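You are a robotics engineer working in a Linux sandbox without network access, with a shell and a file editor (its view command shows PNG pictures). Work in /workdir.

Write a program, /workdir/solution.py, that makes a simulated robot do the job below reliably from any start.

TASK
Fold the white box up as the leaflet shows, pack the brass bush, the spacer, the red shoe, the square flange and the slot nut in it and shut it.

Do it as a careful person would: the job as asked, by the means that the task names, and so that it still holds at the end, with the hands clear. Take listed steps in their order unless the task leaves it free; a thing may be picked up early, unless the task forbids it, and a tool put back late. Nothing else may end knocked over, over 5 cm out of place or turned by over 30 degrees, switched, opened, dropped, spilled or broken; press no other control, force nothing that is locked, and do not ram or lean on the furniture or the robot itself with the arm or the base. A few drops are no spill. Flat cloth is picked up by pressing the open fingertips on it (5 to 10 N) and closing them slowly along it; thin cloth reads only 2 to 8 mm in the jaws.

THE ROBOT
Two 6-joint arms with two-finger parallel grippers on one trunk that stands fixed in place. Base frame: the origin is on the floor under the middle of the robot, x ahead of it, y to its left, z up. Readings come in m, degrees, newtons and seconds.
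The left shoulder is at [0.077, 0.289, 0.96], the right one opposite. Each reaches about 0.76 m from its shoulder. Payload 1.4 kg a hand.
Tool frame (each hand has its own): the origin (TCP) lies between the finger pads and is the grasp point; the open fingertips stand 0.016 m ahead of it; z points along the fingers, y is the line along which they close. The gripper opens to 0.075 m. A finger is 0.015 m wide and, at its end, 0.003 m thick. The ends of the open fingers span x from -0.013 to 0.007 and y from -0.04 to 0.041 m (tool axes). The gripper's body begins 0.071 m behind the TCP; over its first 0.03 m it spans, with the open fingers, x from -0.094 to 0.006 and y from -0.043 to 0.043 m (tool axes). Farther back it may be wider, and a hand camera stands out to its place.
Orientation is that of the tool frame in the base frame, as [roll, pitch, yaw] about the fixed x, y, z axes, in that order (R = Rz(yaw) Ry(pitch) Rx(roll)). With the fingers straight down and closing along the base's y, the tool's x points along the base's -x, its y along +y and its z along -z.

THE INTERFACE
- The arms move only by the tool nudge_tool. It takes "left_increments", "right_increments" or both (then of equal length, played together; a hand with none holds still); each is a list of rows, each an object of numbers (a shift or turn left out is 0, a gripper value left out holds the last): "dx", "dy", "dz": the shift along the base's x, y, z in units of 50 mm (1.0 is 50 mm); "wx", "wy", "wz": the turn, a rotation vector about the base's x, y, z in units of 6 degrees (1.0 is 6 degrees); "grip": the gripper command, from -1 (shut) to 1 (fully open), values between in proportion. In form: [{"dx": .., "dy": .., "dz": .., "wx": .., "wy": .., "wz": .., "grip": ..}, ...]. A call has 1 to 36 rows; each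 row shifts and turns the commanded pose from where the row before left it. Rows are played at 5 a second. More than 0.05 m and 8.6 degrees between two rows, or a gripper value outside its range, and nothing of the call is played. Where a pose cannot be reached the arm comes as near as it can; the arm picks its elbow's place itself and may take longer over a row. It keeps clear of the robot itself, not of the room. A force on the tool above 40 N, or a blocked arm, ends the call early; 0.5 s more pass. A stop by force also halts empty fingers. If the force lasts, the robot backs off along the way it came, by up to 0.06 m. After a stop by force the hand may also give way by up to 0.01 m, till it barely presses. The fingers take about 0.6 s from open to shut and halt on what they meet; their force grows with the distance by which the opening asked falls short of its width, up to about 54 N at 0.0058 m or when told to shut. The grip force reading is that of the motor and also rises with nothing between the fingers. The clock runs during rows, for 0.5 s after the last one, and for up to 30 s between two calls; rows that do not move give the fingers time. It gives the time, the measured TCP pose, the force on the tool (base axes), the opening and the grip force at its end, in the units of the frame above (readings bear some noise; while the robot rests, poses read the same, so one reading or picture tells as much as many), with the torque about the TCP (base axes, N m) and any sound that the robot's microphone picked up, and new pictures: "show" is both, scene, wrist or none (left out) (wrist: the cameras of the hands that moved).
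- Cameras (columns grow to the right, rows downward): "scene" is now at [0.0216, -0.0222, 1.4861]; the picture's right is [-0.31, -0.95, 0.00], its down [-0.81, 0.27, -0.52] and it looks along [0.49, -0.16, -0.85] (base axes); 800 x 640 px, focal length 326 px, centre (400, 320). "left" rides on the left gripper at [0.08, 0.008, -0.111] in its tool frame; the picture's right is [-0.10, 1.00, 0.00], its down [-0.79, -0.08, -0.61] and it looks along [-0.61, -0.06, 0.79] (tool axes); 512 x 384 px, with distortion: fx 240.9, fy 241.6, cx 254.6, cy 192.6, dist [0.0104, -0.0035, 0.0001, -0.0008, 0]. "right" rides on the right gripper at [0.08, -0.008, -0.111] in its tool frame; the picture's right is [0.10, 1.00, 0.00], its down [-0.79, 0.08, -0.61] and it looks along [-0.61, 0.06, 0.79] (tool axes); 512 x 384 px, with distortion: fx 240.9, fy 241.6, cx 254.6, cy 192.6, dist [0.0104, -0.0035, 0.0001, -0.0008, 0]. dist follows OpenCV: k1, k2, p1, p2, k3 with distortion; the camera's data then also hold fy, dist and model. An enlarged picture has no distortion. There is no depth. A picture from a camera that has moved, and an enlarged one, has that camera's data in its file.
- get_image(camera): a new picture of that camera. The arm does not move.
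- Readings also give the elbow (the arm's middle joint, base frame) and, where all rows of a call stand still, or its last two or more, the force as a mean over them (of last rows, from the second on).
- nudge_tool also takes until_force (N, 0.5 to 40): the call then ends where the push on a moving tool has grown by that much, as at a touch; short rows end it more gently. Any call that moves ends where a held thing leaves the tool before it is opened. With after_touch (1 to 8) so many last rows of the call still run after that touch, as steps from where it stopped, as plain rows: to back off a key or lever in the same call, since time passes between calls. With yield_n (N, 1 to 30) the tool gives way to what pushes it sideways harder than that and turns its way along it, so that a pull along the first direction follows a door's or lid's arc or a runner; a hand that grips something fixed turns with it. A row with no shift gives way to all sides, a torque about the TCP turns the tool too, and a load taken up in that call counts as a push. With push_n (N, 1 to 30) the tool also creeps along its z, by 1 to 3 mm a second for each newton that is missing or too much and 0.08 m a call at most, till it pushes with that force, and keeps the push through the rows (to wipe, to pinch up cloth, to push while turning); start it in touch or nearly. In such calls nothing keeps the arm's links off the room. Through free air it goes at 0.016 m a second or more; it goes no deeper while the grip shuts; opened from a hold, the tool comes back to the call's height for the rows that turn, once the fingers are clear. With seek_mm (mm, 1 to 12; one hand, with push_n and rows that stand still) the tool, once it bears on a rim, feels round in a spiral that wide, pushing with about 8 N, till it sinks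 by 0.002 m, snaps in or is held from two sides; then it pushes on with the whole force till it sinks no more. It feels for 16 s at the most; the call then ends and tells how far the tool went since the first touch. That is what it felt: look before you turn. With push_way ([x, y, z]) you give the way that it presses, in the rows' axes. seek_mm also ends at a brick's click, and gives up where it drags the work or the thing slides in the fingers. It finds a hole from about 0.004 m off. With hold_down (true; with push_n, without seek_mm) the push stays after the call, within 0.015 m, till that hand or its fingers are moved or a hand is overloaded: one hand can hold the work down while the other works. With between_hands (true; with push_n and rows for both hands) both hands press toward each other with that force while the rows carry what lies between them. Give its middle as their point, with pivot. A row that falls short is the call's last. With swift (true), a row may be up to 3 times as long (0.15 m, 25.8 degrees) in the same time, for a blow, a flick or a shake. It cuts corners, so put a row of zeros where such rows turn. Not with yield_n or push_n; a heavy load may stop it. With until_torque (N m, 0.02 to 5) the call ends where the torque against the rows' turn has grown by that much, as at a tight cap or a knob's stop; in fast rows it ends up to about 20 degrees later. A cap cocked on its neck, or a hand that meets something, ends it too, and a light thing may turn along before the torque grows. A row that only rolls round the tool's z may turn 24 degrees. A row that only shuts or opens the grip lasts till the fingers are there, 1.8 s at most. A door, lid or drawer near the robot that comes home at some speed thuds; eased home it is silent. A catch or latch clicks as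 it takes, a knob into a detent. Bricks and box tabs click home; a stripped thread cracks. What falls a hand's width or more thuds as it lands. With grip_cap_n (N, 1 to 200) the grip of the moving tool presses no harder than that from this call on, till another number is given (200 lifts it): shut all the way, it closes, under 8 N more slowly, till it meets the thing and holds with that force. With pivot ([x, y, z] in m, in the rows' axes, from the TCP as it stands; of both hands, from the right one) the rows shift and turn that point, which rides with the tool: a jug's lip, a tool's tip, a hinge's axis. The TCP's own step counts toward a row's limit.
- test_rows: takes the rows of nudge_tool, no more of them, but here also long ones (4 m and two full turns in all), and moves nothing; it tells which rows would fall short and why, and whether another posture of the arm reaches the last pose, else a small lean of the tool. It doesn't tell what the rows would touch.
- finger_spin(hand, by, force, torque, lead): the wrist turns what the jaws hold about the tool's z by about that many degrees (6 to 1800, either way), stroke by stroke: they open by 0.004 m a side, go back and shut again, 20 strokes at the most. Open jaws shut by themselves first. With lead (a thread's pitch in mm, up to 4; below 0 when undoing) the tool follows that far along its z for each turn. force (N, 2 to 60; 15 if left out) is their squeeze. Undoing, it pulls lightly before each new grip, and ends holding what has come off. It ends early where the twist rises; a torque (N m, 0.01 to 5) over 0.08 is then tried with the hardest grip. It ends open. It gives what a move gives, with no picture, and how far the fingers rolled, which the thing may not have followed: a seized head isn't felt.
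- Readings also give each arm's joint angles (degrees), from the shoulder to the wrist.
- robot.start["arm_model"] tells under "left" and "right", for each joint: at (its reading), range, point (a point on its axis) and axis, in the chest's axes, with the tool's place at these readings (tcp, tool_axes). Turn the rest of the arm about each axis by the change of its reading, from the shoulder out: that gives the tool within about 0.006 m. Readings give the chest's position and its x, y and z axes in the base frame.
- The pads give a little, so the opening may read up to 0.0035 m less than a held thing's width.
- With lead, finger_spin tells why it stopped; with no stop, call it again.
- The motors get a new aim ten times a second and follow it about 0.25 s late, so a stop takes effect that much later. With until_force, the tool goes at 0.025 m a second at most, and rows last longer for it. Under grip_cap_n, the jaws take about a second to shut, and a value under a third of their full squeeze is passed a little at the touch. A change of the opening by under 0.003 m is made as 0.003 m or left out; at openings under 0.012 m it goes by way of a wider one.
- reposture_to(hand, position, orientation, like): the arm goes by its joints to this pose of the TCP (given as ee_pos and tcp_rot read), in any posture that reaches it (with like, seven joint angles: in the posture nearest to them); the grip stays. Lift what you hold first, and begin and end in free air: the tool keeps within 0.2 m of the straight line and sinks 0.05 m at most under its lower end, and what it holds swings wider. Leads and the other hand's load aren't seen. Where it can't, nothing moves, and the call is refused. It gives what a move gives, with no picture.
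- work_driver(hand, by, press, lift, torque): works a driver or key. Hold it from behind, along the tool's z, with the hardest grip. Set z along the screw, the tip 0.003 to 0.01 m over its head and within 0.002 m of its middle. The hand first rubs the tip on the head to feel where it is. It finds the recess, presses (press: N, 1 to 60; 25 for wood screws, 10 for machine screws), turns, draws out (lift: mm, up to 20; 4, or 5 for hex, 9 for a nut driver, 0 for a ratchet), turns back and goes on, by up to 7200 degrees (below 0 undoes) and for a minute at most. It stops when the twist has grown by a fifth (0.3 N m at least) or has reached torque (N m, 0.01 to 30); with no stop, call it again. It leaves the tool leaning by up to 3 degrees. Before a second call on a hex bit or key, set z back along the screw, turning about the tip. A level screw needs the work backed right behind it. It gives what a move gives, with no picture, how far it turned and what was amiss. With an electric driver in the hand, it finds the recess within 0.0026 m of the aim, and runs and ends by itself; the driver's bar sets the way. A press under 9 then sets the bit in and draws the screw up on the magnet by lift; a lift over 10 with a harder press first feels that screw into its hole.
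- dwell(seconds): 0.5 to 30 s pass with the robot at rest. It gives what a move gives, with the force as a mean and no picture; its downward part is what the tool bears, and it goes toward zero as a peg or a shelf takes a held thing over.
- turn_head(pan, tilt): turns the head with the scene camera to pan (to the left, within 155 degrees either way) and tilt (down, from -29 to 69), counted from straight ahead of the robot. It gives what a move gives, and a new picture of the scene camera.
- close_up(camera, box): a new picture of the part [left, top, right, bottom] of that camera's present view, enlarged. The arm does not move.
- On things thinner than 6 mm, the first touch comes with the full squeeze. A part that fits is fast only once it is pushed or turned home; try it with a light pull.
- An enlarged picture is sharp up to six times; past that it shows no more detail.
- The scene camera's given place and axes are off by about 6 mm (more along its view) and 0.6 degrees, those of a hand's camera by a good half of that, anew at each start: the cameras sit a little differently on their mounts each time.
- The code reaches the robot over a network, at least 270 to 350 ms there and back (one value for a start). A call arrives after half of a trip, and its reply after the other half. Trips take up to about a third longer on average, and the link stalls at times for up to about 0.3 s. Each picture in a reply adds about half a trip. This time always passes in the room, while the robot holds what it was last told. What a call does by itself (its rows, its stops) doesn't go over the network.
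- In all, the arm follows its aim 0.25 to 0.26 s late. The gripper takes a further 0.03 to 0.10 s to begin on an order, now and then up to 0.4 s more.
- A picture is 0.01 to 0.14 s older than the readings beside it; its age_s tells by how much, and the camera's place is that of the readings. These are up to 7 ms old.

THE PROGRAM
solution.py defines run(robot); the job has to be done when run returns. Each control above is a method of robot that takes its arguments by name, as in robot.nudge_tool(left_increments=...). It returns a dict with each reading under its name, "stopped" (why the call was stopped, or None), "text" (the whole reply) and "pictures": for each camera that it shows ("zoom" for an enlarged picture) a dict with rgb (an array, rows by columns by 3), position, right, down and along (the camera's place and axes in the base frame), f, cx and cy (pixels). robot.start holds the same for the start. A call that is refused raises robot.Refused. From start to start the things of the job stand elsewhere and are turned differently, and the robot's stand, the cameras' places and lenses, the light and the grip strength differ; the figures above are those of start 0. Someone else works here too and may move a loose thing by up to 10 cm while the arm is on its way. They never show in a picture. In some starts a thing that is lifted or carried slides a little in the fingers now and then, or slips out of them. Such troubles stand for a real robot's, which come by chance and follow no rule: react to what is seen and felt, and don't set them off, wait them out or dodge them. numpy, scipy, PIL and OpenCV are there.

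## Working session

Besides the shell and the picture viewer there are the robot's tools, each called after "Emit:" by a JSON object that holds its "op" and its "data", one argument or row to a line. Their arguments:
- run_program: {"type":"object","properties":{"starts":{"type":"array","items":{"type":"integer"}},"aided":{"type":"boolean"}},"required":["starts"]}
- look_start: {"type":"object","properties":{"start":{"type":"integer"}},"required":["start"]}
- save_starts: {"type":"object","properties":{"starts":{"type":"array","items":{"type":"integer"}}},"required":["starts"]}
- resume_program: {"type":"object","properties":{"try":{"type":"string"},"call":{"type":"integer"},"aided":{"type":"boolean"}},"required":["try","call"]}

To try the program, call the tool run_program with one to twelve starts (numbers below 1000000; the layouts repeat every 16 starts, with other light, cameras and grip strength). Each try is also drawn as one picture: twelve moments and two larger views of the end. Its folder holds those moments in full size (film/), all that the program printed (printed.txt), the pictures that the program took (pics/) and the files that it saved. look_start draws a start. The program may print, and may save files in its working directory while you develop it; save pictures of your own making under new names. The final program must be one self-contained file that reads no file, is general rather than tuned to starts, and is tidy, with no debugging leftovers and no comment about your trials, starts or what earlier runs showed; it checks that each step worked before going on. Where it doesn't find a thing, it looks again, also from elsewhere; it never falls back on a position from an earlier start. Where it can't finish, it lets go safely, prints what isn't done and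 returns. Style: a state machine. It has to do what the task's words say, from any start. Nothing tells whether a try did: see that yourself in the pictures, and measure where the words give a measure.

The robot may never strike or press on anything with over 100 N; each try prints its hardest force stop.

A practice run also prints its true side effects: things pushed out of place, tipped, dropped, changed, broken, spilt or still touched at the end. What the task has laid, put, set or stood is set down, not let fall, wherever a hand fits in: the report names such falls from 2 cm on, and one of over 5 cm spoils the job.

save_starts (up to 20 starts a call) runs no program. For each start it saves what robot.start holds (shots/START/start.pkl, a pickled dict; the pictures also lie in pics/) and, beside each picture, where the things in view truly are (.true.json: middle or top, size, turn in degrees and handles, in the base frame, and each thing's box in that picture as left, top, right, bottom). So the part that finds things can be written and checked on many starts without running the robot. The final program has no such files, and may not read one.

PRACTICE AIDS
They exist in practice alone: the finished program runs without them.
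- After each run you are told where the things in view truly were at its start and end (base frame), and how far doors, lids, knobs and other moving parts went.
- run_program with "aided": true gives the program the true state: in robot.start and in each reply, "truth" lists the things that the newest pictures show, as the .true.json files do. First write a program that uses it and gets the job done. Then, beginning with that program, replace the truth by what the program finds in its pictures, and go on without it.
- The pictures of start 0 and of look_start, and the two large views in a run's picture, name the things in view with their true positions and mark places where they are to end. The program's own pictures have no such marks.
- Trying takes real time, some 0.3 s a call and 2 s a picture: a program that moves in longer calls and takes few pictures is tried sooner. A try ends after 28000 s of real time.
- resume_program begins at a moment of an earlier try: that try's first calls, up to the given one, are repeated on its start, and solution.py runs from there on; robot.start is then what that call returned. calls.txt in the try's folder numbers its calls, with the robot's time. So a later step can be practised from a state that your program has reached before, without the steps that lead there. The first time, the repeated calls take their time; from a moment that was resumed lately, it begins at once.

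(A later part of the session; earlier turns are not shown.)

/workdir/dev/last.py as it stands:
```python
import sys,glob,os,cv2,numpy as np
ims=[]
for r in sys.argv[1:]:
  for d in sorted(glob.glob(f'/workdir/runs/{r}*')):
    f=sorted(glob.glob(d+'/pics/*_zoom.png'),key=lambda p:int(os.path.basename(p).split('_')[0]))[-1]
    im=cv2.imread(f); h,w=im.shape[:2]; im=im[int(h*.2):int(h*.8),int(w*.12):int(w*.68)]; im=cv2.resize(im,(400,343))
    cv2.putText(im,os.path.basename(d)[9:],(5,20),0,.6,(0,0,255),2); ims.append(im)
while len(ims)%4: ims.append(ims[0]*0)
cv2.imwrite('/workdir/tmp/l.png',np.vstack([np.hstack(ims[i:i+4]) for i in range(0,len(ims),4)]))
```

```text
truly, at the start (base frame, m): white box middle [0.4, -0.234, 0.741], turned 169.0 degrees; brass bush middle [0.293, 0.005, 0.75], turned -76.0 degrees; white box inside top [0.4, -0.236, 0.743], turned 169.0 degrees; spacer middle [0.512, 0.018, 0.748], turned 39.0 degrees; red shoe middle [0.334, 0.157, 0.749], turned -148.0 degrees; square flange middle [0.425, 0.105, 0.748], turned -87.0 degrees; slot nut middle [0.512, 0.094, 0.75], turned -40.0 degrees; white box right side middle [0.291, -0.212, 0.741], turned to 0.0 degrees (shut 90.0, open 0.0); white box right front ear middle [0.312, -0.107, 0.741], turned to -0.0 degrees (shut 90.0, open 0.0); white box front wall middle [0.421, -0.13, 0.741], turned to -0.0 degrees (shut 90.0, open 0.0); white box wall top middle [0.426, -0.103, 0.741], turned to -0.0 degrees (shut 90.0, open 0.0); white box inner wall middle [0.432, -0.076, 0.741], turned to 0.0 degrees (shut 90.0, open 0.0); white box right back ear middle [0.271, -0.316, 0.741], turned to 0.0 degrees (shut 90.0, open 0.0); white box back wall middle [0.379, -0.338, 0.741], turned to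 -0.0 degrees (shut 90.0, open 0.0); black collet nut middle [0.339, 0.444, 0.752], turned 0.0 degrees; white box left side middle [0.509, -0.256, 0.741], turned to 0.0 degrees (shut 90.0, open 0.0)
truly, at the end (base frame, m): white box middle [0.394, -0.089, 0.741], turned -178.0 degrees; brass bush middle [0.352, -0.122, 0.753], turned -13.0 degrees; white box inside top [0.394, -0.09, 0.743], turned -178.0 degrees; spacer middle [0.439, -0.115, 0.751], turned 5.0 degrees; red shoe middle [0.357, -0.057, 0.752], turned -178.0 degrees; square flange middle [0.433, -0.056, 0.751], turned -89.0 degrees; slot nut middle [0.393, -0.121, 0.753], turned 2.0 degrees; black collet nut middle [0.339, 0.529, 0.752], turned 0.0 degrees; black collet nut middle [0.339, 0.444, 0.752], turned 0.0 degrees; black collet nut middle [0.339, 0.359, 0.752], turned 0.0 degrees; spring collet middle [0.459, 0.414, 0.762], turned 0.0 degrees; spring collet middle [0.459, 0.359, 0.762], turned 0.0 degrees; collet stand middle [0.459, 0.359, 0.748], turned -90.0 degrees; yellow marker ring middle [0.339, 0.749, 0.747], turned 0.0 degrees; spring collet middle [0.459, 0.304, 0.762], turned 0.0 degrees; countersink middle [0.559, 0.414, 0.788], turned 0.0 degrees
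truly, parts that move: white box right side turns from 90 (shut) to 0 (open) degrees: 0 at the start, 0 to 161.6 on the way, 90.3 at the end; white box right front ear turns from 90 (shut) to 0 (open) degrees: -0 at the start, -78.8 to 151.8 on the way, 89.6 at the end; white box front wall turns from 90 (shut) to 0 (open) degrees: -0 at the start, -0.2 to 90.9 on the way, 89.4 at the end; white box wall top turns from 90 (shut) to 0 (open) degrees: -0 at the start, -0 to 131.8 on the way, 92.9 at the end; white box inner wall turns from 90 (shut) to 0 (open) degrees: 0 at the start, -0.1 to 110.1 on the way, 86.9 at the end; white box right back ear turns from 90 (shut) to 0 (open) degrees: 0 at the start, -78.8 to 162.8 on the way, 89.4 at the end; white box back wall turns from 90 (shut) to 0 (open) degrees: -0 at the start, -0.5 to 90.6 on the way, 87.4 at the end; white box left side turns from 90 (shut) to 0 (open) degrees: 0 at the start, 0 to 150.8 on the way, 89.4 at the end
crease_top: the inner wall has not come up

start 2021: the program ran to its end; ended at 908 s after 381 calls; force stops 0; side effects: none; picture: runs/134_start2021/film.png
truly, at the start (base frame, m): white box middle [0.479, -0.129, 0.741], turned -172.0 degrees; brass bush middle [0.66, 0.283, 0.75], turned -89.0 degrees; white box inside top [0.479, -0.131, 0.743], turned -172.0 degrees; spacer middle [0.411, 0.156, 0.748], turned 34.0 degrees; red shoe middle [0.475, 0.128, 0.749], turned 84.0 degrees; square flange middle [0.404, 0.271, 0.748], turned -79.0 degrees; slot nut middle [0.573, 0.164, 0.75], turned -4.0 degrees; white box right side middle [0.369, -0.144, 0.741], turned to 0.0 degrees (shut 90.0, open 0.0); white box right front ear middle [0.354, -0.038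, 0.741], turned to -0.0 degrees (shut 90.0, open 0.0); white box right back ear middle [0.384, -0.249, 0.741], turned to 0.0 degrees (shut 90.0, open 0.0); white box front wall middle [0.464, -0.024, 0.741], turned to -0.0 degrees (shut 90.0, open 0.0); white box wall top middle [0.46, 0.004, 0.741], turned to -0.0 degrees (shut 90.0, open 0.0); spring collet middle [0.509, 0.404, 0.762], turned 0.0 degrees; black collet nut middle [0.389, 0.459, 0.752], turned 0.0 degrees; white box inner wall middle [0.457, 0.031, 0.741], turned to 0.0 degrees (shut 90.0, open 0.0); white box back wall middle [0.494, -0.234, 0.741], turned to -0.0 degrees (shut 90.0, open 0.0)
truly, at the end (base frame, m): white box middle [0.421, -0.104, 0.741], turned 179.0 degrees; brass bush middle [0.66, 0.283, 0.75], turned -89.0 degrees; white box inside top [0.421, -0.106, 0.743], turned 179.0 degrees; spacer middle [0.411, 0.156, 0.748], turned 34.0 degrees; red shoe middle [0.475, 0.128, 0.749], turned 84.0 degrees; square flange middle [0.404, 0.271, 0.748], turned -79.0 degrees; slot nut middle [0.573, 0.164, 0.75], turned -4.0 degrees; black collet nut middle [0.389, 0.544, 0.752], turned 0.0 degrees; black collet nut middle [0.389, 0.459, 0.752], turned 0.0 degrees; black collet nut middle [0.389, 0.629, 0.752], turned 0.0 degrees; white box lid flap middle [0.414, -0.408, 0.742], turned to 0.4 degrees (shut 90.0, open 0.0); white box right lid wing middle [0.315, -0.312, 0.742], turned to 0.2 degrees (shut 90.0, open 0.0); spring collet middle [0.509, 0.514, 0.762], turned 0.0 degrees; spring collet middle [0.509, 0.459, 0.762], turned 0.0 degrees; white box lid middle [0.416, -0.311, 0.742], turned to -0.1 degrees (shut 90.0, open 0.0); spring collet middle [0.509, 0.404, 0.762],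 turned 0.0 degrees
truly, parts that move: white box right side turns from 90 (shut) to 0 (open) degrees: 0 at the start, 0 to 161.7 on the way, 86.6 at the end; white box right front ear turns from 90 (shut) to 0 (open) degrees: -0 at the start, -78.9 to 152.3 on the way, 82.3 at the end; white box right back ear turns from 90 (shut) to 0 (open) degrees: 0 at the start, -78.9 to 0.3 on the way, -39.3 at the end; white box front wall turns from 90 (shut) to 0 (open) degrees: -0 at the start, -0.2 to 44.9 on the way, 19.5 at the end; white box wall top turns from 90 (shut) to 0 (open) degrees: -0 at the start, -0.1 to 144.1 on the way, 71.7 at the end; white box inner wall turns from 90 (shut) to 0 (open) degrees: 0 at the start, -1.5 to 14.9 on the way, 0.8 at the end; white box back wall turns from 90 (shut) to 0 (open) degrees: -0 at the start, -0.1 to 0.3 on the way, 0 at the end; white box right lid wing turns from 90 (shut) to 0 (open) degrees: 0 at the start, 0 to 0.3 on the way, 0.2 at the end
crease_top: the inner wall has not come up
roll_front: the right hand does not see the box as it should be
roll_front: the right hand does not see the box as it should be
roll_front: the right hand does not see the box as it should be
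roll_front: the right hand does not see the box as it should be
roll_front: the right hand does not see the box as it should be
roll_front: the right hand does not see the box as it should be
roll_front: the right hand does not see the box as it should be
roll_front: the right hand does not see the box as it should be
Not done: folding the box up, packing the brass bush, packing the spacer, packing the red shoe, packing the square flange, packing the slot nut, shutting the box

start 2022: the program ran to its end; ended at 1578 s after 644 calls; force stops 0; side effects: none; picture: runs/134_start2022/film.png
truly, at the start (base frame, m): white box middle [0.412, -0.195, 0.742], turned 163.0 degrees; brass bush middle [0.505, 0.029, 0.75], turned -16.0 degrees; white box inside top [0.411, -0.196, 0.743], turned 163.0 degrees; spacer middle [0.567, 0.123, 0.748], turned 50.0 degrees; red shoe middle [0.521, -0.039, 0.752], turned 9.0 degrees; square flange middle [0.466, 0.123, 0.748], turned -84.0 degrees; slot nut middle [0.365, -0.013, 0.752], turned -46.0 degrees; black collet nut middle [0.339, 0.479, 0.752], turned 0.0 degrees; white box right side middle [0.305, -0.163, 0.742], turned to 0.0 degrees (shut 90.0, open 0.0); white box right front ear middle [0.336, -0.06, 0.742], turned to -0.0 degrees (shut 90.0, open 0.0); black collet nut middle [0.339, 0.394, 0.752], turned 0.0 degrees; white box front wall middle [0.442, -0.093, 0.741], turned to -0.0 degrees (shut 90.0, open 0.0); white box right back ear middle [0.275, -0.264, 0.741], turned to 0.0 degrees (shut 90.0, open 0.0); white box wall top middle [0.45, -0.066, 0.741], turned to -0.0 degrees (shut 90.0, open 0.0); spring collet middle [0.459, 0.364, 0.762], turned 0.0 degrees; white box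 inner wall middle [0.458, -0.04, 0.741], turned to 0.0 degrees (shut 90.0, open 0.0)
truly, at the end (base frame, m): white box middle [0.399, -0.094, 0.741], turned 180.0 degrees; brass bush middle [0.355, -0.124, 0.753], turned -25.0 degrees; white box inside top [0.399, -0.095, 0.743], turned 180.0 degrees; spacer middle [0.445, -0.124, 0.751], turned 56.0 degrees; red shoe middle [0.361, -0.062, 0.752], turned 179.0 degrees; square flange middle [0.441, -0.062, 0.751], turned -91.0 degrees; slot nut middle [0.399, -0.125, 0.753], turned -1.0 degrees; black collet nut middle [0.339, 0.479, 0.752], turned 0.0 degrees; black collet nut middle [0.339, 0.394, 0.752], turned 0.0 degrees; black collet nut middle [0.339, 0.309, 0.752], turned 0.0 degrees; spring collet middle [0.459, 0.364, 0.762], turned 0.0 degrees; yellow marker ring middle [0.339, 0.699, 0.747], turned 0.0 degrees; spring collet middle [0.459, 0.309, 0.762], turned 0.0 degrees; collet stand middle [0.459, 0.309, 0.748], turned -90.0 degrees; countersink middle [0.559, 0.364, 0.788], turned 0.0 degrees; spring collet middle [0.459, 0.254, 0.762], turned 0.0 degrees
truly, parts that move: white box right side turns from 90 (shut) to 0 (open) degrees: 0 at the start, 0 to 160.5 on the way, 89.3 at the end; white box right front ear turns from 90 (shut) to 0 (open) degrees: -0 at the start, -76.2 to 156.6 on the way, 89.6 at the end; white box front wall turns from 90 (shut) to 0 (open) degrees: -0 at the start, -0.1 to 90.6 on the way, 89.4 at the end; white box right back ear turns from 90 (shut) to 0 (open) degrees: 0 at the start, -76.1 to 159.3 on the way, 89.4 at the end; white box wall top turns from 90 (shut) to 0 (open) degrees: -0 at the start, -0.1 to 136 on the way, 91.8 at the end; white box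 inner wall turns from 90 (shut) to 0 (open) degrees: 0 at the start, -0.2 to 110.9 on the way, 87.9 at the end; white box back wall turns from 90 (shut) to 0 (open) degrees: 0 at the start, -0.4 to 90.5 on the way, 87.3 at the end; white box lid flap turns from 90 (shut) to 0 (open) degrees: 0 at the start, 0 to 132.8 on the way, 85.7 at the end
fold_lid_flaps: the near wing does not stay bent

start 2024: the program ran to its end; ended at 1381 s after 527 calls; force stops 0; side effects: none; picture: runs/134_start2024/film.png
truly, at the start (base frame, m): white box middle [0.506, -0.106, 0.741], turned -178.0 degrees; brass bush middle [0.606, 0.321, 0.75], turned -106.0 degrees; white box inside top [0.506, -0.108, 0.743], turned -178.0 degrees; spacer middle [0.714, 0.116, 0.748], turned 42.0 degrees; red shoe middle [0.415, 0.295, 0.749], turned 159.0 degrees; square flange middle [0.524, 0.138, 0.748], turned -120.0 degrees; slot nut middle [0.506, 0.213, 0.75], turned -136.0 degrees; black collet nut middle [0.389, 0.544, 0.752], turned 0.0 degrees; black collet nut middle [0.389, 0.629, 0.752], turned 0.0 degrees; white box right front ear middle [0.392, -0.002, 0.741], turned to -0.0 degrees (shut 90.0, open 0.0); black collet nut middle [0.389, 0.459, 0.752], turned 0.0 degrees; white box right side middle [0.395, -0.11, 0.741], turned to 0.0 degrees (shut 90.0, open 0.0); spring collet middle [0.509, 0.514, 0.762], turned 0.0 degrees; white box right back ear middle [0.399, -0.215, 0.741], turned to 0.0 degrees (shut 90.0, open 0.0); spring collet middle [0.509, 0.459, 0.762], turned 0.0 degrees; white box front wall middle [0.503, 0.0, 0.741], turned to -0.0 degrees (shut 90.0, open 0.0)
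truly, at the end (base frame, m): white box middle [0.41, -0.102, 0.741], turned 180.0 degrees; brass bush middle [0.37, -0.132, 0.753], turned -163.0 degrees; white box inside top [0.41, -0.103, 0.743], turned 180.0 degrees; spacer middle [0.454, -0.134, 0.751], turned 12.0 degrees; red shoe middle [0.371, -0.071, 0.752], turned 180.0 degrees; square flange middle [0.451, -0.073, 0.751], turned -180.0 degrees; slot nut middle [0.408, -0.134, 0.753], turned 180.0 degrees; black collet nut middle [0.389, 0.459, 0.752], turned 0.0 degrees; black collet nut middle [0.389, 0.544, 0.752], turned 0.0 degrees; black collet nut middle [0.389, 0.629, 0.752], turned 0.0 degrees; spring collet middle [0.509, 0.514, 0.762], turned 0.0 degrees; spring collet middle [0.509, 0.459, 0.762], turned 0.0 degrees; spring collet middle [0.509, 0.404, 0.762], turned 0.0 degrees; collet stand middle [0.509, 0.459, 0.748], turned -90.0 degrees; countersink middle [0.609, 0.514, 0.788], turned 0.0 degrees; edge finder middle [0.609, 0.459, 0.801], turned 0.0 degrees
truly, parts that move: white box right front ear turns from 90 (shut) to 0 (open) degrees: -0 at the start, -78.9 to 153.6 on the way, 89.6 at the end; white box right side turns from 90 (shut) to 0 (open) degrees: 0 at the start, 0 to 161.7 on the way, 90.4 at the end; white box right back ear turns from 90 (shut) to 0 (open) degrees: 0 at the start, -78.8 to 162.7 on the way, 89.4 at the end; white box front wall turns from 90 (shut) to 0 (open) degrees: -0 at the start, -0.2 to 90.6 on the way, 89.5 at the end; white box wall top turns from 90 (shut) to 0 (open) degrees: -0 at the start, -0 to 145.3 on the way, 94.9 at the end; white box inner wall turns from 90 (shut) to 0 (open) degrees: 0 at the start, -0.1 to 109.6 on the way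, 84.7 at the end; white box right lid wing turns from 90 (shut) to 0 (open) degrees: 0 at the start, 0 to 172 on the way, 96.3 at the end; white box lid flap turns from 90 (shut) to 0 (open) degrees: 0 at the start, 0 to 113.3 on the way, 84.9 at the end
pack: the square flange is no longer in its place

start 2029: the program ran to its end; ended at 1614 s after 635 calls; force stops 0; side effects: none; picture: runs/134_start2029/film.png
truly, at the start (base frame, m): white box middle [0.463, -0.19, 0.741], turned 165.0 degrees; brass bush middle [0.328, 0.061, 0.75], turned -40.0 degrees; white box inside top [0.462, -0.192, 0.743], turned 165.0 degrees; spacer middle [0.64, 0.074, 0.748], turned -23.0 degrees; red shoe middle [0.474, 0.103, 0.749], turned 55.0 degrees; square flange middle [0.465, 0.174, 0.748], turned -103.0 degrees; slot nut middle [0.408, 0.031, 0.75], turned -2.0 degrees; white box right side middle [0.355, -0.162, 0.741], turned to 0.0 degrees (shut 90.0, open 0.0); white box right front ear middle [0.382, -0.058, 0.741], turned to -0.0 degrees (shut 90.0, open 0.0); spring collet middle [0.459, 0.304, 0.762], turned 0.0 degrees; white box right back ear middle [0.329, -0.265, 0.741], turned to 0.0 degrees (shut 90.0, open 0.0); black collet nut middle [0.339, 0.359, 0.752], turned 0.0 degrees; twist drill middle [0.559, 0.304, 0.802], turned 0.0 degrees; spring collet middle [0.459, 0.359, 0.762], turned 0.0 degrees; white box front wall middle [0.489, -0.087, 0.741], turned to -0.0 degrees (shut 90.0, open 0.0); collet stand middle [0.459, 0.359, 0.748], turned -90.0 degrees
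truly, at the end (base frame, m): white box middle [0.425, -0.107, 0.741], turned 179.0 degrees; brass bush middle [0.382, -0.137, 0.753], turned -26.0 degrees; white box inside top [0.425, -0.109, 0.743], turned 179.0 degrees; spacer middle [0.47, -0.139, 0.751], turned -14.0 degrees; red shoe middle [0.387, -0.076, 0.752], turned -1.0 degrees; square flange middle [0.466, -0.076, 0.751], turned 179.0 degrees; slot nut middle [0.424, -0.136, 0.753], turned -1.0 degrees; black collet nut middle [0.339, 0.529, 0.752], turned 0.0 degrees; black collet nut middle [0.339, 0.444, 0.752], turned 0.0 degrees; black collet nut middle [0.339, 0.359, 0.752], turned 0.0 degrees; spring collet middle [0.459, 0.414, 0.762], turned 0.0 degrees; spring collet middle [0.459, 0.359, 0.762], turned 0.0 degrees; collet stand middle [0.459, 0.359, 0.748], turned -90.0 degrees; countersink middle [0.559, 0.414, 0.788], turned 0.0 degrees; spring collet middle [0.459, 0.304, 0.762], turned 0.0 degrees; yellow marker ring middle [0.339, 0.749, 0.747], turned 0.0 degrees
truly, parts that move: white box right side turns from 90 (shut) to 0 (open) degrees: 0 at the start, 0 to 161.2 on the way, 89.2 at the end; white box right front ear turns from 90 (shut) to 0 (open) degrees: -0 at the start, -78.6 to 153.1 on the way, 89.6 at the end; white box right back ear turns from 90 (shut) to 0 (open) degrees: 0 at the start, -78.6 to 159.5 on the way, 89.4 at the end; white box front wall turns from 90 (shut) to 0 (open) degrees: -0 at the start, -0.2 to 90.6 on the way, 89.4 at the end; white box wall top turns from 90 (shut) to 0 (open) degrees: -0 at the start, -0.1 to 132.6 on the way, 89.1 at the end; white box back wall turns from 90 (shut) to 0 (open) degrees: -0 at the start, -0.7 to 90.5 on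 the way, 87.4 at the end; white box lid flap turns from 90 (shut) to 0 (open) degrees: 0 at the start, 0 to 123.7 on the way, 86.1 at the end; white box right lid wing turns from 90 (shut) to 0 (open) degrees: 0 at the start, 0 to 172 on the way, 96.6 at the end
make_room: the slot nut is no longer in its place

start 2030: the program ran to its end; ended at 1649 s after 661 calls; force stops 1, the hardest at 40 N; side effects: none; picture: runs/134_start2030/film.png
truly, at the start (base frame, m): white box middle [0.452, -0.234, 0.741], turned 167.0 degrees; brass bush middle [0.555, 0.065, 0.75], turned -147.0 degrees; white box inside top [0.451, -0.236, 0.743], turned 167.0 degrees; spacer middle [0.446, 0.051, 0.748], turned -85.0 degrees; red shoe middle [0.395, 0.125, 0.749], turned -137.0 degrees; square flange middle [0.354, 0.043, 0.748], turned -68.0 degrees; slot nut middle [0.561, 0.145, 0.75], turned 155.0 degrees; white box right side middle [0.343, -0.209, 0.741], turned to 0.0 degrees (shut 90.0, open 0.0); spring collet middle [0.459, 0.304, 0.762], turned 0.0 degrees; white box right front ear middle [0.368, -0.105, 0.741], turned to -0.0 degrees (shut 90.0, open 0.0); black collet nut middle [0.339, 0.359, 0.752], turned 0.0 degrees; spring collet middle [0.459, 0.359, 0.762], turned 0.0 degrees; twist drill middle [0.559, 0.304, 0.802], turned 0.0 degrees; white box right back ear middle [0.32, -0.312, 0.741], turned to 0.0 degrees (shut 90.0, open 0.0); white box front wall middle [0.476, -0.131, 0.741], turned to -0.0 degrees (shut 90.0, open 0.0); collet stand middle [0.459, 0.359, 0.748], turned -90.0 degrees
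truly, at the end (base frame, m): white box middle [0.402, -0.114, 0.741], turned -178.0 degrees; brass bush middle [0.358, -0.148, 0.753], turned -130.0 degrees; white box inside top [0.403, -0.116, 0.743], turned -178.0 degrees; spacer middle [0.447, -0.145, 0.751], turned -44.0 degrees; red shoe middle [0.365, -0.084, 0.752], turned -179.0 degrees; square flange middle [0.444, -0.081, 0.751], turned -178.0 degrees; slot nut middle [0.401, -0.146, 0.753], turned -178.0 degrees; black collet nut middle [0.339, 0.529, 0.752], turned 0.0 degrees; black collet nut middle [0.339, 0.444, 0.752], turned 0.0 degrees; black collet nut middle [0.339, 0.359, 0.752], turned 0.0 degrees; spring collet middle [0.459, 0.414, 0.762], turned 0.0 degrees; spring collet middle [0.459, 0.359, 0.762], turned 0.0 degrees; collet stand middle [0.459, 0.359, 0.748], turned -90.0 degrees; yellow marker ring middle [0.339, 0.749, 0.747], turned 0.0 degrees; spring collet middle [0.459, 0.304, 0.762], turned 0.0 degrees; countersink middle [0.559, 0.414, 0.788], turned 0.0 degrees
truly, parts that move: white box right side turns from 90 (shut) to 0 (open) degrees: 0 at the start, 0 to 161.1 on the way, 89.7 at the end; white box right front ear turns from 90 (shut) to 0 (open) degrees: -0 at the start, -78.5 to 154.5 on the way, 89.6 at the end; white box right back ear turns from 90 (shut) to 0 (open) degrees: 0 at the start, -78.4 to 160.2 on the way, 89.4 at the end; white box front wall turns from 90 (shut) to 0 (open) degrees: -0 at the start, -0.2 to 90.6 on the way, 89.5 at the end; white box wall top turns from 90 (shut) to 0 (open) degrees: -0 at the start, -0 to 140.1 on the way, 94.4 at the end; white box inner wall turns from 90 (shut) to 0 (open) degrees: 0 at the start, -0.1 to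 108.6 on the way, 85 at the end; white box right lid wing turns from 90 (shut) to 0 (open) degrees: 0 at the start, 0 to 172 on the way, 94.9 at the end; white box lid flap turns from 90 (shut) to 0 (open) degrees: 0 at the start, 0 to 115.7 on the way, 85.8 at the end
crease_top: the left hand does not see the box as it should be
fold_lid_flaps: a move was stopped (stopped in row 9 (right hand): the force on the tool passed its limit at 40 N (the readings are from after the stop); the commanded pose is now the measured one)

start 2031: the program ran to its end; ended at 1562 s after 611 calls; force stops 0; side effects: none; picture: runs/134_start2031/film.png
truly, at the start (base frame, m): white box middle [0.472, -0.233, 0.741], turned 158.0 degrees; brass bush middle [0.558, 0.155, 0.75], turned -80.0 degrees; white box inside top [0.471, -0.235, 0.743], turned 158.0 degrees; spacer middle [0.603, 0.045, 0.748], turned -55.0 degrees; red shoe middle [0.283, -0.074, 0.749], turned -85.0 degrees; square flange middle [0.473, 0.001, 0.748], turned -108.0 degrees; slot nut middle [0.484, 0.086, 0.75], turned 11.0 degrees; white box right side middle [0.369, -0.192, 0.741], turned to 0.0 degrees (shut 90.0, open 0.0); white box right front ear middle [0.41, -0.092, 0.741], turned to -0.0 degrees (shut 90.0, open 0.0); white box right back ear middle [0.329, -0.29, 0.741], turned to 0.0 degrees (shut 90.0, open 0.0); black collet nut middle [0.339, 0.479, 0.752], turned 0.0 degrees; black collet nut middle [0.339, 0.394, 0.752], turned 0.0 degrees; white box front wall middle [0.512, -0.135, 0.741], turned to 0.0 degrees (shut 90.0, open 0.0); white box back wall middle [0.432, -0.332, 0.741], turned to -0.0 degrees (shut 90.0, open 0.0); white box wall top middle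 [0.523, -0.109, 0.741], turned to -0.0 degrees (shut 90.0, open 0.0); white box inner wall middle [0.533, -0.084, 0.742], turned to -0.0 degrees (shut 90.0, open 0.0)
truly, at the end (base frame, m): white box middle [0.403, -0.102, 0.741], turned 179.0 degrees; brass bush middle [0.359, -0.132, 0.753], turned -102.0 degrees; white box inside top [0.402, -0.103, 0.743], turned 179.0 degrees; spacer middle [0.447, -0.135, 0.751], turned -42.0 degrees; red shoe middle [0.366, -0.069, 0.752], turned -1.0 degrees; square flange middle [0.446, -0.07, 0.751], turned -1.0 degrees; slot nut middle [0.401, -0.134, 0.753], turned -2.0 degrees; black collet nut middle [0.339, 0.479, 0.752], turned 0.0 degrees; black collet nut middle [0.339, 0.394, 0.752], turned 0.0 degrees; black collet nut middle [0.339, 0.309, 0.752], turned 0.0 degrees; yellow marker ring middle [0.339, 0.699, 0.747], turned 0.0 degrees; spring collet middle [0.459, 0.364, 0.762], turned 0.0 degrees; spring collet middle [0.459, 0.309, 0.762], turned 0.0 degrees; collet stand middle [0.459, 0.309, 0.748], turned -90.0 degrees; countersink middle [0.559, 0.364, 0.788], turned 0.0 degrees; red marker ring middle [0.339, 0.789, 0.747], turned 0.0 degrees
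truly, parts that move: white box right side turns from 90 (shut) to 0 (open) degrees: 0 at the start, 0 to 161.5 on the way, 90.1 at the end; white box right front ear turns from 90 (shut) to 0 (open) degrees: -0 at the start, -78.9 to 155.7 on the way, 89.6 at the end; white box right back ear turns from 90 (shut) to 0 (open) degrees: 0 at the start, -78.9 to 162.1 on the way, 89.4 at the end; white box front wall turns from 90 (shut) to 0 (open) degrees: 0 at the start, -0.2 to 90.5 on the way, 89.5 at the end; white box back wall turns from 90 (shut) to 0 (open) degrees: -0 at the start, -0.9 to 90.5 on the way, 87.4 at the end; white box wall top turns from 90 (shut) to 0 (open) degrees: -0 at the start, -0 to 134.8 on the way, 94.8 at the end; white box inner wall turns from 90 (shut) to 0 (open) degrees: -0 at the start, -0.2 to 110.1 on the way, 84.4 at the end; white box lid flap turns from 90 (shut) to 0 (open) degrees: -0 at the start, -0 to 134 on the way, 86 at the end

start 2032: the program ran to its end; ended at 1512 s after 607 calls; force stops 1, the hardest at 40 N; side effects: none; picture: runs/134_start2032/film.png
truly, at the start (base frame, m): white box middle [0.467, -0.279, 0.741], turned 169.0 degrees; brass bush middle [0.462, -0.057, 0.75], turned -96.0 degrees; white box inside top [0.466, -0.281, 0.743], turned 169.0 degrees; spacer middle [0.469, 0.146, 0.748], turned -168.0 degrees; red shoe middle [0.529, -0.047, 0.749], turned -159.0 degrees; square flange middle [0.462, 0.038, 0.748], turned -134.0 degrees; slot nut middle [0.66, 0.035, 0.75], turned -171.0 degrees; black collet nut middle [0.439, 0.429, 0.752], turned 0.0 degrees; white box right side middle [0.357, -0.258, 0.741], turned to -0.0 degrees (shut 90.0, open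 0.0); white box right front ear middle [0.378, -0.153, 0.741], turned to -0.0 degrees (shut 90.0, open 0.0); black collet nut middle [0.439, 0.344, 0.752], turned 0.0 degrees; white box front wall middle [0.486, -0.175, 0.741], turned to -0.0 degrees (shut 90.0, open 0.0); white box right back ear middle [0.338, -0.362, 0.741], turned to 0.0 degrees (shut 90.0, open 0.0); white box wall top middle [0.492, -0.147, 0.741], turned to -0.0 degrees (shut 90.0, open 0.0); white box inner wall middle [0.497, -0.12, 0.741], turned to -0.0 degrees (shut 90.0, open 0.0); yellow marker ring middle [0.439, 0.649, 0.747], turned 0.0 degrees
truly, at the end (base frame, m): white box middle [0.454, -0.141, 0.741], turned 178.0 degrees; brass bush middle [0.407, -0.17, 0.753], turned -93.0 degrees; white box inside top [0.454, -0.143, 0.743], turned 178.0 degrees; spacer middle [0.503, -0.176, 0.751], turned -169.0 degrees; red shoe middle [0.419, -0.106, 0.752], turned 178.0 degrees; square flange middle [0.499, -0.113, 0.751], turned 89.0 degrees; slot nut middle [0.455, -0.173, 0.753], turned 178.0 degrees; black collet nut middle [0.439, 0.429, 0.752], turned 0.0 degrees; yellow marker ring middle [0.439, 0.649, 0.747], turned 0.0 degrees; black collet nut middle [0.439, 0.344, 0.752], turned 0.0 degrees; white box right back ear middle [0.392, -0.218, 0.766], turned to 89.4 degrees (shut 90.0, open 0.0); red marker ring middle [0.439, 0.739, 0.747], turned 0.0 degrees; black collet nut middle [0.439, 0.259, 0.752], turned 0.0 degrees; white box back wall middle [0.451, -0.224, 0.766], turned to 87.6 degrees (shut 90.0, open 0.0); spring collet middle [0.559, 0.314, 0.762], turned 0.0 degrees; white box left back ear middle [0.51, -0.222, 0.766], turned to 89.5 degrees (shut 90.0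, open 0.0)
truly, parts that move: white box right side turns from 90 (shut) to 0 (open) degrees: -0 at the start, -0 to 161.7 on the way, 90.1 at the end; white box right front ear turns from 90 (shut) to 0 (open) degrees: -0 at the start, -78.9 to 152.9 on the way, 89.6 at the end; white box front wall turns from 90 (shut) to 0 (open) degrees: -0 at the start, -0.1 to 90.6 on the way, 89.5 at the end; white box right back ear turns from 90 (shut) to 0 (open) degrees: 0 at the start, -78.9 to 162.5 on the way, 89.4 at the end; white box wall top turns from 90 (shut) to 0 (open) degrees: -0 at the start, -0 to 147.3 on the way, 93.5 at the end; white box inner wall turns from 90 (shut) to 0 (open) degrees: -0 at the start, -0.1 to 109.8 on the way, 87 at the end; white box back wall turns from 90 (shut) to 0 (open) degrees: -0 at the start, -0.8 to 90.5 on the way, 87.6 at the end; white box left side turns from 90 (shut) to 0 (open) degrees: 0 at the start, 0 to 153.2 on the way, 89.4 at the end
pack: a move was stopped (stopped in row 6 (right hand): the force on the tool passed its limit at 40 N (the readings are from after the stop); the commanded pose is now the measured one)

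start 2033: the program ran to its end; ended at 1605 s after 644 calls; force stops 0; side effects: none; picture: runs/134_start2033/film.png
truly, at the start (base frame, m): white box middle [0.419, -0.306, 0.741], turned 168.0 degrees; brass bush middle [0.586, -0.112, 0.75], turned -172.0 degrees; white box inside top [0.419, -0.308, 0.743], turned 168.0 degrees; spacer middle [0.608, 0.077, 0.748], turned -112.0 degrees; red shoe middle [0.462, 0.112, 0.749], turned -104.0 degrees; square flange middle [0.448, -0.062, 0.748], turned -89.0 degrees; slot nut middle [0.492, 0.02, 0.75], turned 65.0 degrees; black collet nut middle [0.339, 0.429, 0.752], turned 0.0 degrees; white box right front ear middle [0.333, -0.178, 0.741], turned to -0.0 degrees (shut 90.0, open 0.0); black collet nut middle [0.339, 0.344, 0.752], turned 0.0 degrees; white box right side middle [0.31, -0.283, 0.741], turned to 0.0 degrees (shut 90.0, open 0.0); white box front wall middle [0.441, -0.202, 0.741], turned to -0.0 degrees (shut 90.0, open 0.0); white box wall top middle [0.447, -0.175, 0.741], turned to -0.0 degrees (shut 90.0, open 0.0); white box inner wall middle [0.453, -0.148, 0.741], turned to 0.0 degrees (shut 90.0, open 0.0); black collet nut middle [0.339, 0.259, 0.752], turned 0.0 degrees; spring collet middle [0.459, 0.314, 0.762], turned 0.0 degrees
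truly, at the end (base frame, m): white box middle [0.411, -0.135, 0.741], turned 180.0 degrees; brass bush middle [0.368, -0.164, 0.753], turned 80.0 degrees; white box inside top [0.411, -0.136, 0.743], turned 180.0 degrees; spacer middle [0.456, -0.169, 0.751], turned -115.0 degrees; red shoe middle [0.372, -0.102, 0.752], turned -1.0 degrees; square flange middle [0.452, -0.105, 0.751], turned -90.0 degrees; slot nut middle [0.411, -0.168, 0.753], turned 0.0 degrees; black collet nut middle [0.339, 0.429, 0.752], turned 0.0 degrees; yellow marker ring middle [0.339, 0.649, 0.747], turned 0.0 degrees; black collet nut middle [0.339, 0.344, 0.752], turned 0.0 degrees; black collet nut middle [0.339, 0.259, 0.752], turned 0.0 degrees; spring collet middle [0.459, 0.314, 0.762], turned 0.0 degrees; white box right back ear middle [0.352, -0.213, 0.766], turned to 89.4 degrees (shut 90.0, open 0.0); white box back wall middle [0.411, -0.217, 0.766], turned to 87.5 degrees (shut 90.0, open 0.0); spring collet middle [0.459, 0.259, 0.762], turned 0.0 degrees; collet stand middle [0.459, 0.259, 0.748], turned -90.0 degrees
truly, parts that move: white box right front ear turns from 90 (shut) to 0 (open) degrees: -0 at the start, -78.8 to 153.7 on the way, 89.6 at the end; white box right side turns from 90 (shut) to 0 (open) degrees: 0 at the start, 0 to 161.5 on the way, 89.5 at the end; white box front wall turns from 90 (shut) to 0 (open) degrees: -0 at the start, -0.1 to 90.6 on the way, 89.4 at the end; white box wall top turns from 90 (shut) to 0 (open) degrees: -0 at the start, -0.1 to 142 on the way, 92.5 at the end; white box inner wall turns from 90 (shut) to 0 (open) degrees: 0 at the start, 0 to 111.4 on the way, 86.7 at the end; white box right back ear turns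 from 90 (shut) to 0 (open) degrees: 0 at the start, -78.8 to 162.2 on the way, 89.4 at the end; white box back wall turns from 90 (shut) to 0 (open) degrees: -0 at the start, -0.7 to 90.5 on the way, 87.5 at the end; white box left front ear turns from 90 (shut) to 0 (open) degrees: -0 at the start, -70.1 to 149.9 on the way, 89.6 at the end
pack: what the jaws held has slipped out
```

```bash
cd /workdir; cmp solution.py dev/sol_v4.py && echo same; python3 dev/last.py 134; ls runs/134_start2021 | head -30; tail -40 runs/134_start2021/printed.txt
```

```text
same
calls.txt
film
film.png
pics
printed.txt
solution.py
crease_top: the inner wall has not come up
roll_front: the right hand does not see the box as it should be
roll_front: the right hand does not see the box as it should be
roll_front: the right hand does not see the box as it should be
roll_front: the right hand does not see the box as it should be
roll_front: the right hand does not see the box as it should be
roll_front: the right hand does not see the box as it should be
roll_front: the right hand does not see the box as it should be
roll_front: the right hand does not see the box as it should be
Not done: folding the box up, packing the brass bush, packing the spacer, packing the red shoe, packing the square flange, packing the slot nut, shutting the box
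```

```bash
cd /workdir/dev; cat src/d_eyes.py; cat t16.py; cat t8.py
```

```text
# ---------------------------------------------------------------------------------------- looking

TABLE = 0.74
FROM_AFAR = (32, 24, 16, 12, 8, 6, 4, 3, 2, 2)


def grid(xs, ys, z, step):
    return corners(np.arange(*xs, step), np.arange(*ys, step), [z])


class Eyes(Cell):
    """Keeps track of the box and the parts."""

    def __init__(self, robot):
        super().__init__(robot)
        self.parts = {}

    def expect(self, **angles):
        self.box = self.box.changed(**angles)

    def box_view(self):
        return self.scene_view(self.box.place(-50 * Y), 0.32)

    def find_blank(self):
        """Finds the flat blank, and from its known shape the table's height and the scene camera's tilt."""
        self.scene_error = np.zeros(6)
        for side in (-0.08, -0.25, 0.1):
            self.face(vec(0.42, side, TABLE))
            self.box = self.scene_view().slide(Box(0.45, side - 0.08, 0, TABLE), 0.27, 45)
            view = self.box_view()
            fit = view.fit(view.slide(self.box, 0.03, 6), self.box.origin, vec(12, 12, 40, 12, 12, 20) / 1000, 1,
                           reaches=FROM_AFAR[2:])
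            if match(fit.edges) > 0.7:
                break
        else:
            raise Setback("the flat blank is not in sight")
        eye = view.camera["position"]
        shift = corrected(view.camera, fit.correction, self.box.origin)["position"] - eye
        self.scene_error = np.r_[fit.correction[:2], 0, 0, 0, np.clip(shift[2], -0.018, 0.018)]
        self.table = TABLE - shift[2] + self.scene_error[5]
        self.box = Box(*(fit.box.origin - shift)[:2], fit.box.yaw, self.table)
        self.locate()

    def find_line(self):
        """Finds the yellow line that ends this job's part of the table; it begins at the table's front edge."""
        view, xs, ys = self.scene_view(), np.arange(0.1, 0.7, 0.003), np.arange(0, 0.55, 0.003)
        uv = project(view.camera, corners(xs, ys, [self.table]).reshape(len(xs), len(ys), 3))
        yellow = (sample(view.tone[..., 1] - view.tone[..., 2], uv) > 0.6) & view.shows(uv)
        counts = np.convolve(yellow.sum(0), np.ones(7) / 7, "same")
        if counts.max() < 30:
            raise Setback("the yellow line is not in sight")
        column = counts.argmax()
        self.edge, self.line = xs[yellow[:, max(column - 3, 0):column + 4].any(1).argmax()], ys[column]

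    def locate(self):
        """Finds the box and the angles of its creases with the scene camera; a lifted lid hides most of them."""
        bent = ["back"] if self.box.slope("back") > 15 else []
        suspect = ["tuck"] if bent else [name for name in BENDS
                                         if name not in SIDES or self.box.angles[name + " front ear"] < 45]
        for reach, flaps in ((0.03, (bent, suspect)), (0.16, ()), (0.03, (bent, suspect))):
            box, share = self.box_view().track(self.box, self.box.origin, vec(2, 2, 40, 8, 8, 1) / 1000, reach, *flaps)
            if share > 0.75 or not flaps:
                self.box = box
            if share > 0.75 and flaps:
                return
        raise Setback("the box is not seen as it should be")

    def locate_by(self, arm, flap=None):
        """Finds the box, and the angle of a flap, with a hand's camera."""
        view, about = self.hand_view(arm), vec(*arm.finger()[:2], self.table)
        for reach in (0.024, 0.05):
            box, share = view.track(self.box, about, vec(12, 12, 40, 8, 8, 2) / 1000, reach, [flap] if flap else [])
            if share > 0.72:
                seen = {name: box.angles[name] for name in PANELS
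                        if flap and hangs_on(name, next(iter(BENDS[flap][0])))}
                self.box = Box(*box.origin[:2], box.yaw, self.table, {**self.box.angles, **seen})
                return
        raise Setback(f"the {arm.name} hand does not see the box as it should be")

    def check_hand(self, arm):
        """Learns an arm's errors from where its camera sees the box."""
        view, hand = self.hand_view(arm), arm.pose().p
        spread, slid = np.repeat([0.08, 0.02], 3) / min(1 + len(arm.lessons), 5), view.slide(self.box, 0.03, 9)
        guess = np.r_[0, 0, np.radians(self.box.yaw - slid.yaw), self.box.place(slid.local(hand)) - hand]
        fit = max((view.fit(self.box, hand, spread, 1, start, reaches) for start in (0 * guess, guess)
                   for reaches in (FROM_AFAR, FROM_AFAR[3:])), key=lambda fit: merit(fit.edges))
        if match(fit.edges) > 0.72:
            weight = np.linalg.cholesky(np.linalg.inv(4 * fit.doubt + np.diag(np.repeat([0.002, 0.0007], 3) ** 2))).T
            arm.learn(weight @ arm.basis(arm.q), weight @ fit.correction)

    def outlooks(self):
        """Views of the work place: first from the head, then from the hands, which see behind the box's walls."""
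        yield self.box_view()
        yield self.scene_view(vec(self.edge + 0.2, self.line - 0.13, self.table), 0.3)
        for arm, y, z in ((self.left, 100, 170), (self.right, -120, 200)):
            self.travel(arm, self.box.way(vec(40, y, z), ahead(0), np.zeros(3), gap=OPEN), rest=2)
            view = self.hand_view(arm)
            self.park(arm)
            yield view

    def find_parts(self):
        places = grid((self.edge + 0.005, self.edge + 0.52), (self.line - 0.8, self.line + 0.13), self.table, 0.005)
        ground = grid((self.edge + 0.02, self.edge + 0.33), (self.line - 0.65, self.line), self.table, 0.01)
        found = dict.fromkeys(PARTS, (None, 0))
        for number, view in enumerate(self.outlooks()):
            tint = view.tint(self.box, ground)
            for name in PARTS:
                if found[name][1] < (0.8 if number < 2 else 0.55):
                    found[name] = max(found[name], view.seek(name, tint, self.box, places),
                                      key=lambda option: option[1])
            worst = min(found, key=lambda name: found[name][1])
            if found[worst][1] > (0.55 if number else 0.8):
                break
        if found[worst][1] < 0.42:
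            raise Setback(f"the {worst} is not in sight")
        self.parts = {name: spot for name, (spot, _) in found.items()}

    def find_part(self, name, arm, reach):
        """Where the hand has to go for a part that is within reach (m) of where the head saw it.

        The distance, which the hand's camera cannot tell, stays as the head saw it.
        """
        view, before = self.hand_view(arm), self.parts[name].p
        ground = grid((max(before[0] - 0.1, self.edge), before[0] + 0.1), before[1] + vec(-0.1, 0.1), self.table, 0.01)
        shifts = grid((-0.03, 0.031), (-0.03, 0.031), 0, 0.005)
        places = vec(*before[:2], self.table) + shifts[np.linalg.norm(shifts, axis=1) < reach]
        spot, score = view.seek(name, view.tint(self.box, ground), self.box, places)
        if score < 0.35 or np.linalg.norm(spot.p - before) > reach + 0.003:
            raise Setback(f"the {name} is no longer in its place")
        ray = unit(spot.p - view.camera["position"])
        return Spot(spot.p - ray / ray[2] * np.clip((spot.p - before) @ ray * ray[2], -0.005, 0.005), spot.yaw)
from t8 import *
import json
def pic(run,n):
    f=glob.glob(f'/workdir/runs/{run}/pics/{n:03d}_*.png')[0]; c=json.load(open(f[:-3]+'json')); c={k:(np.array(v) if isinstance(v,list) else v) for k,v in c.items()}
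    c['rgb']=cv2.imread(f)[...,::-1].copy(); return c
if __name__=='__main__':
  box=Box(.396,-.111,5,.74,{**dict.fromkeys(PANELS,90.),'floor':0,'back':42,'lid':6})
  for n in (554,556,564,566,636,646,648):
    v=View(pic('133_start2011',n),[]); v.hidden[190:]=1; before=vec(.444,.153,.74)
    ground=grid((before[0]-.1,before[0]+.1),before[1]+vec(-.1,.1),.74,.01); places=grid(before[0]+vec(-.04,.04),before[1]+vec(-.04,.04),.74,.005)
    t=v.tint(box,ground); s,sc=v.seek('brass bush',t,box,places)
    pts,out=PARTS['brass bush'].silhouette(0,s.p-v.camera['position'])
    tin=np.array([sample(t[...,k],project(v.camera,s.p+(pts-2*out)/1000)) for k in range(3)]); tout=np.array([sample(t[...,k],project(v.camera,s.p+(pts+2*out)/1000)) for k in range(3)])
    print(n,(s.p*1000).round(),round(sc,2),'in',(100*np.median(tin,1)).round(),'out',(100*np.median(tout,1)).round(), 'bare',round(v.seek('brass bush',t,box,places+(-.06,.03,0))[1],2))
from data import *
def draw(v,box,cam=None):
    im=v.camera['rgb'].copy(); im=cv2.resize(im,None,fx=2,fy=2,interpolation=cv2.INTER_CUBIC)
    e=v.edges(box,cam or v.camera,2); uv=project(cam or v.camera,e.points)
    for (x,y),c in zip(uv*2+.5,e.clear): cv2.circle(im,(int(x),int(y)),1,(0,255,0) if c>.3 else (255,0,0),-1)
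    return im
def state(run,n):
    saves=pickle.load(open(f'/workdir/runs/{run}/saves.pkl','rb')); n=max(k for k in saves if k<=n)
    j=Job.__new__(Job); j.__dict__.update(pickle.loads(saves[n][1])); return j
```

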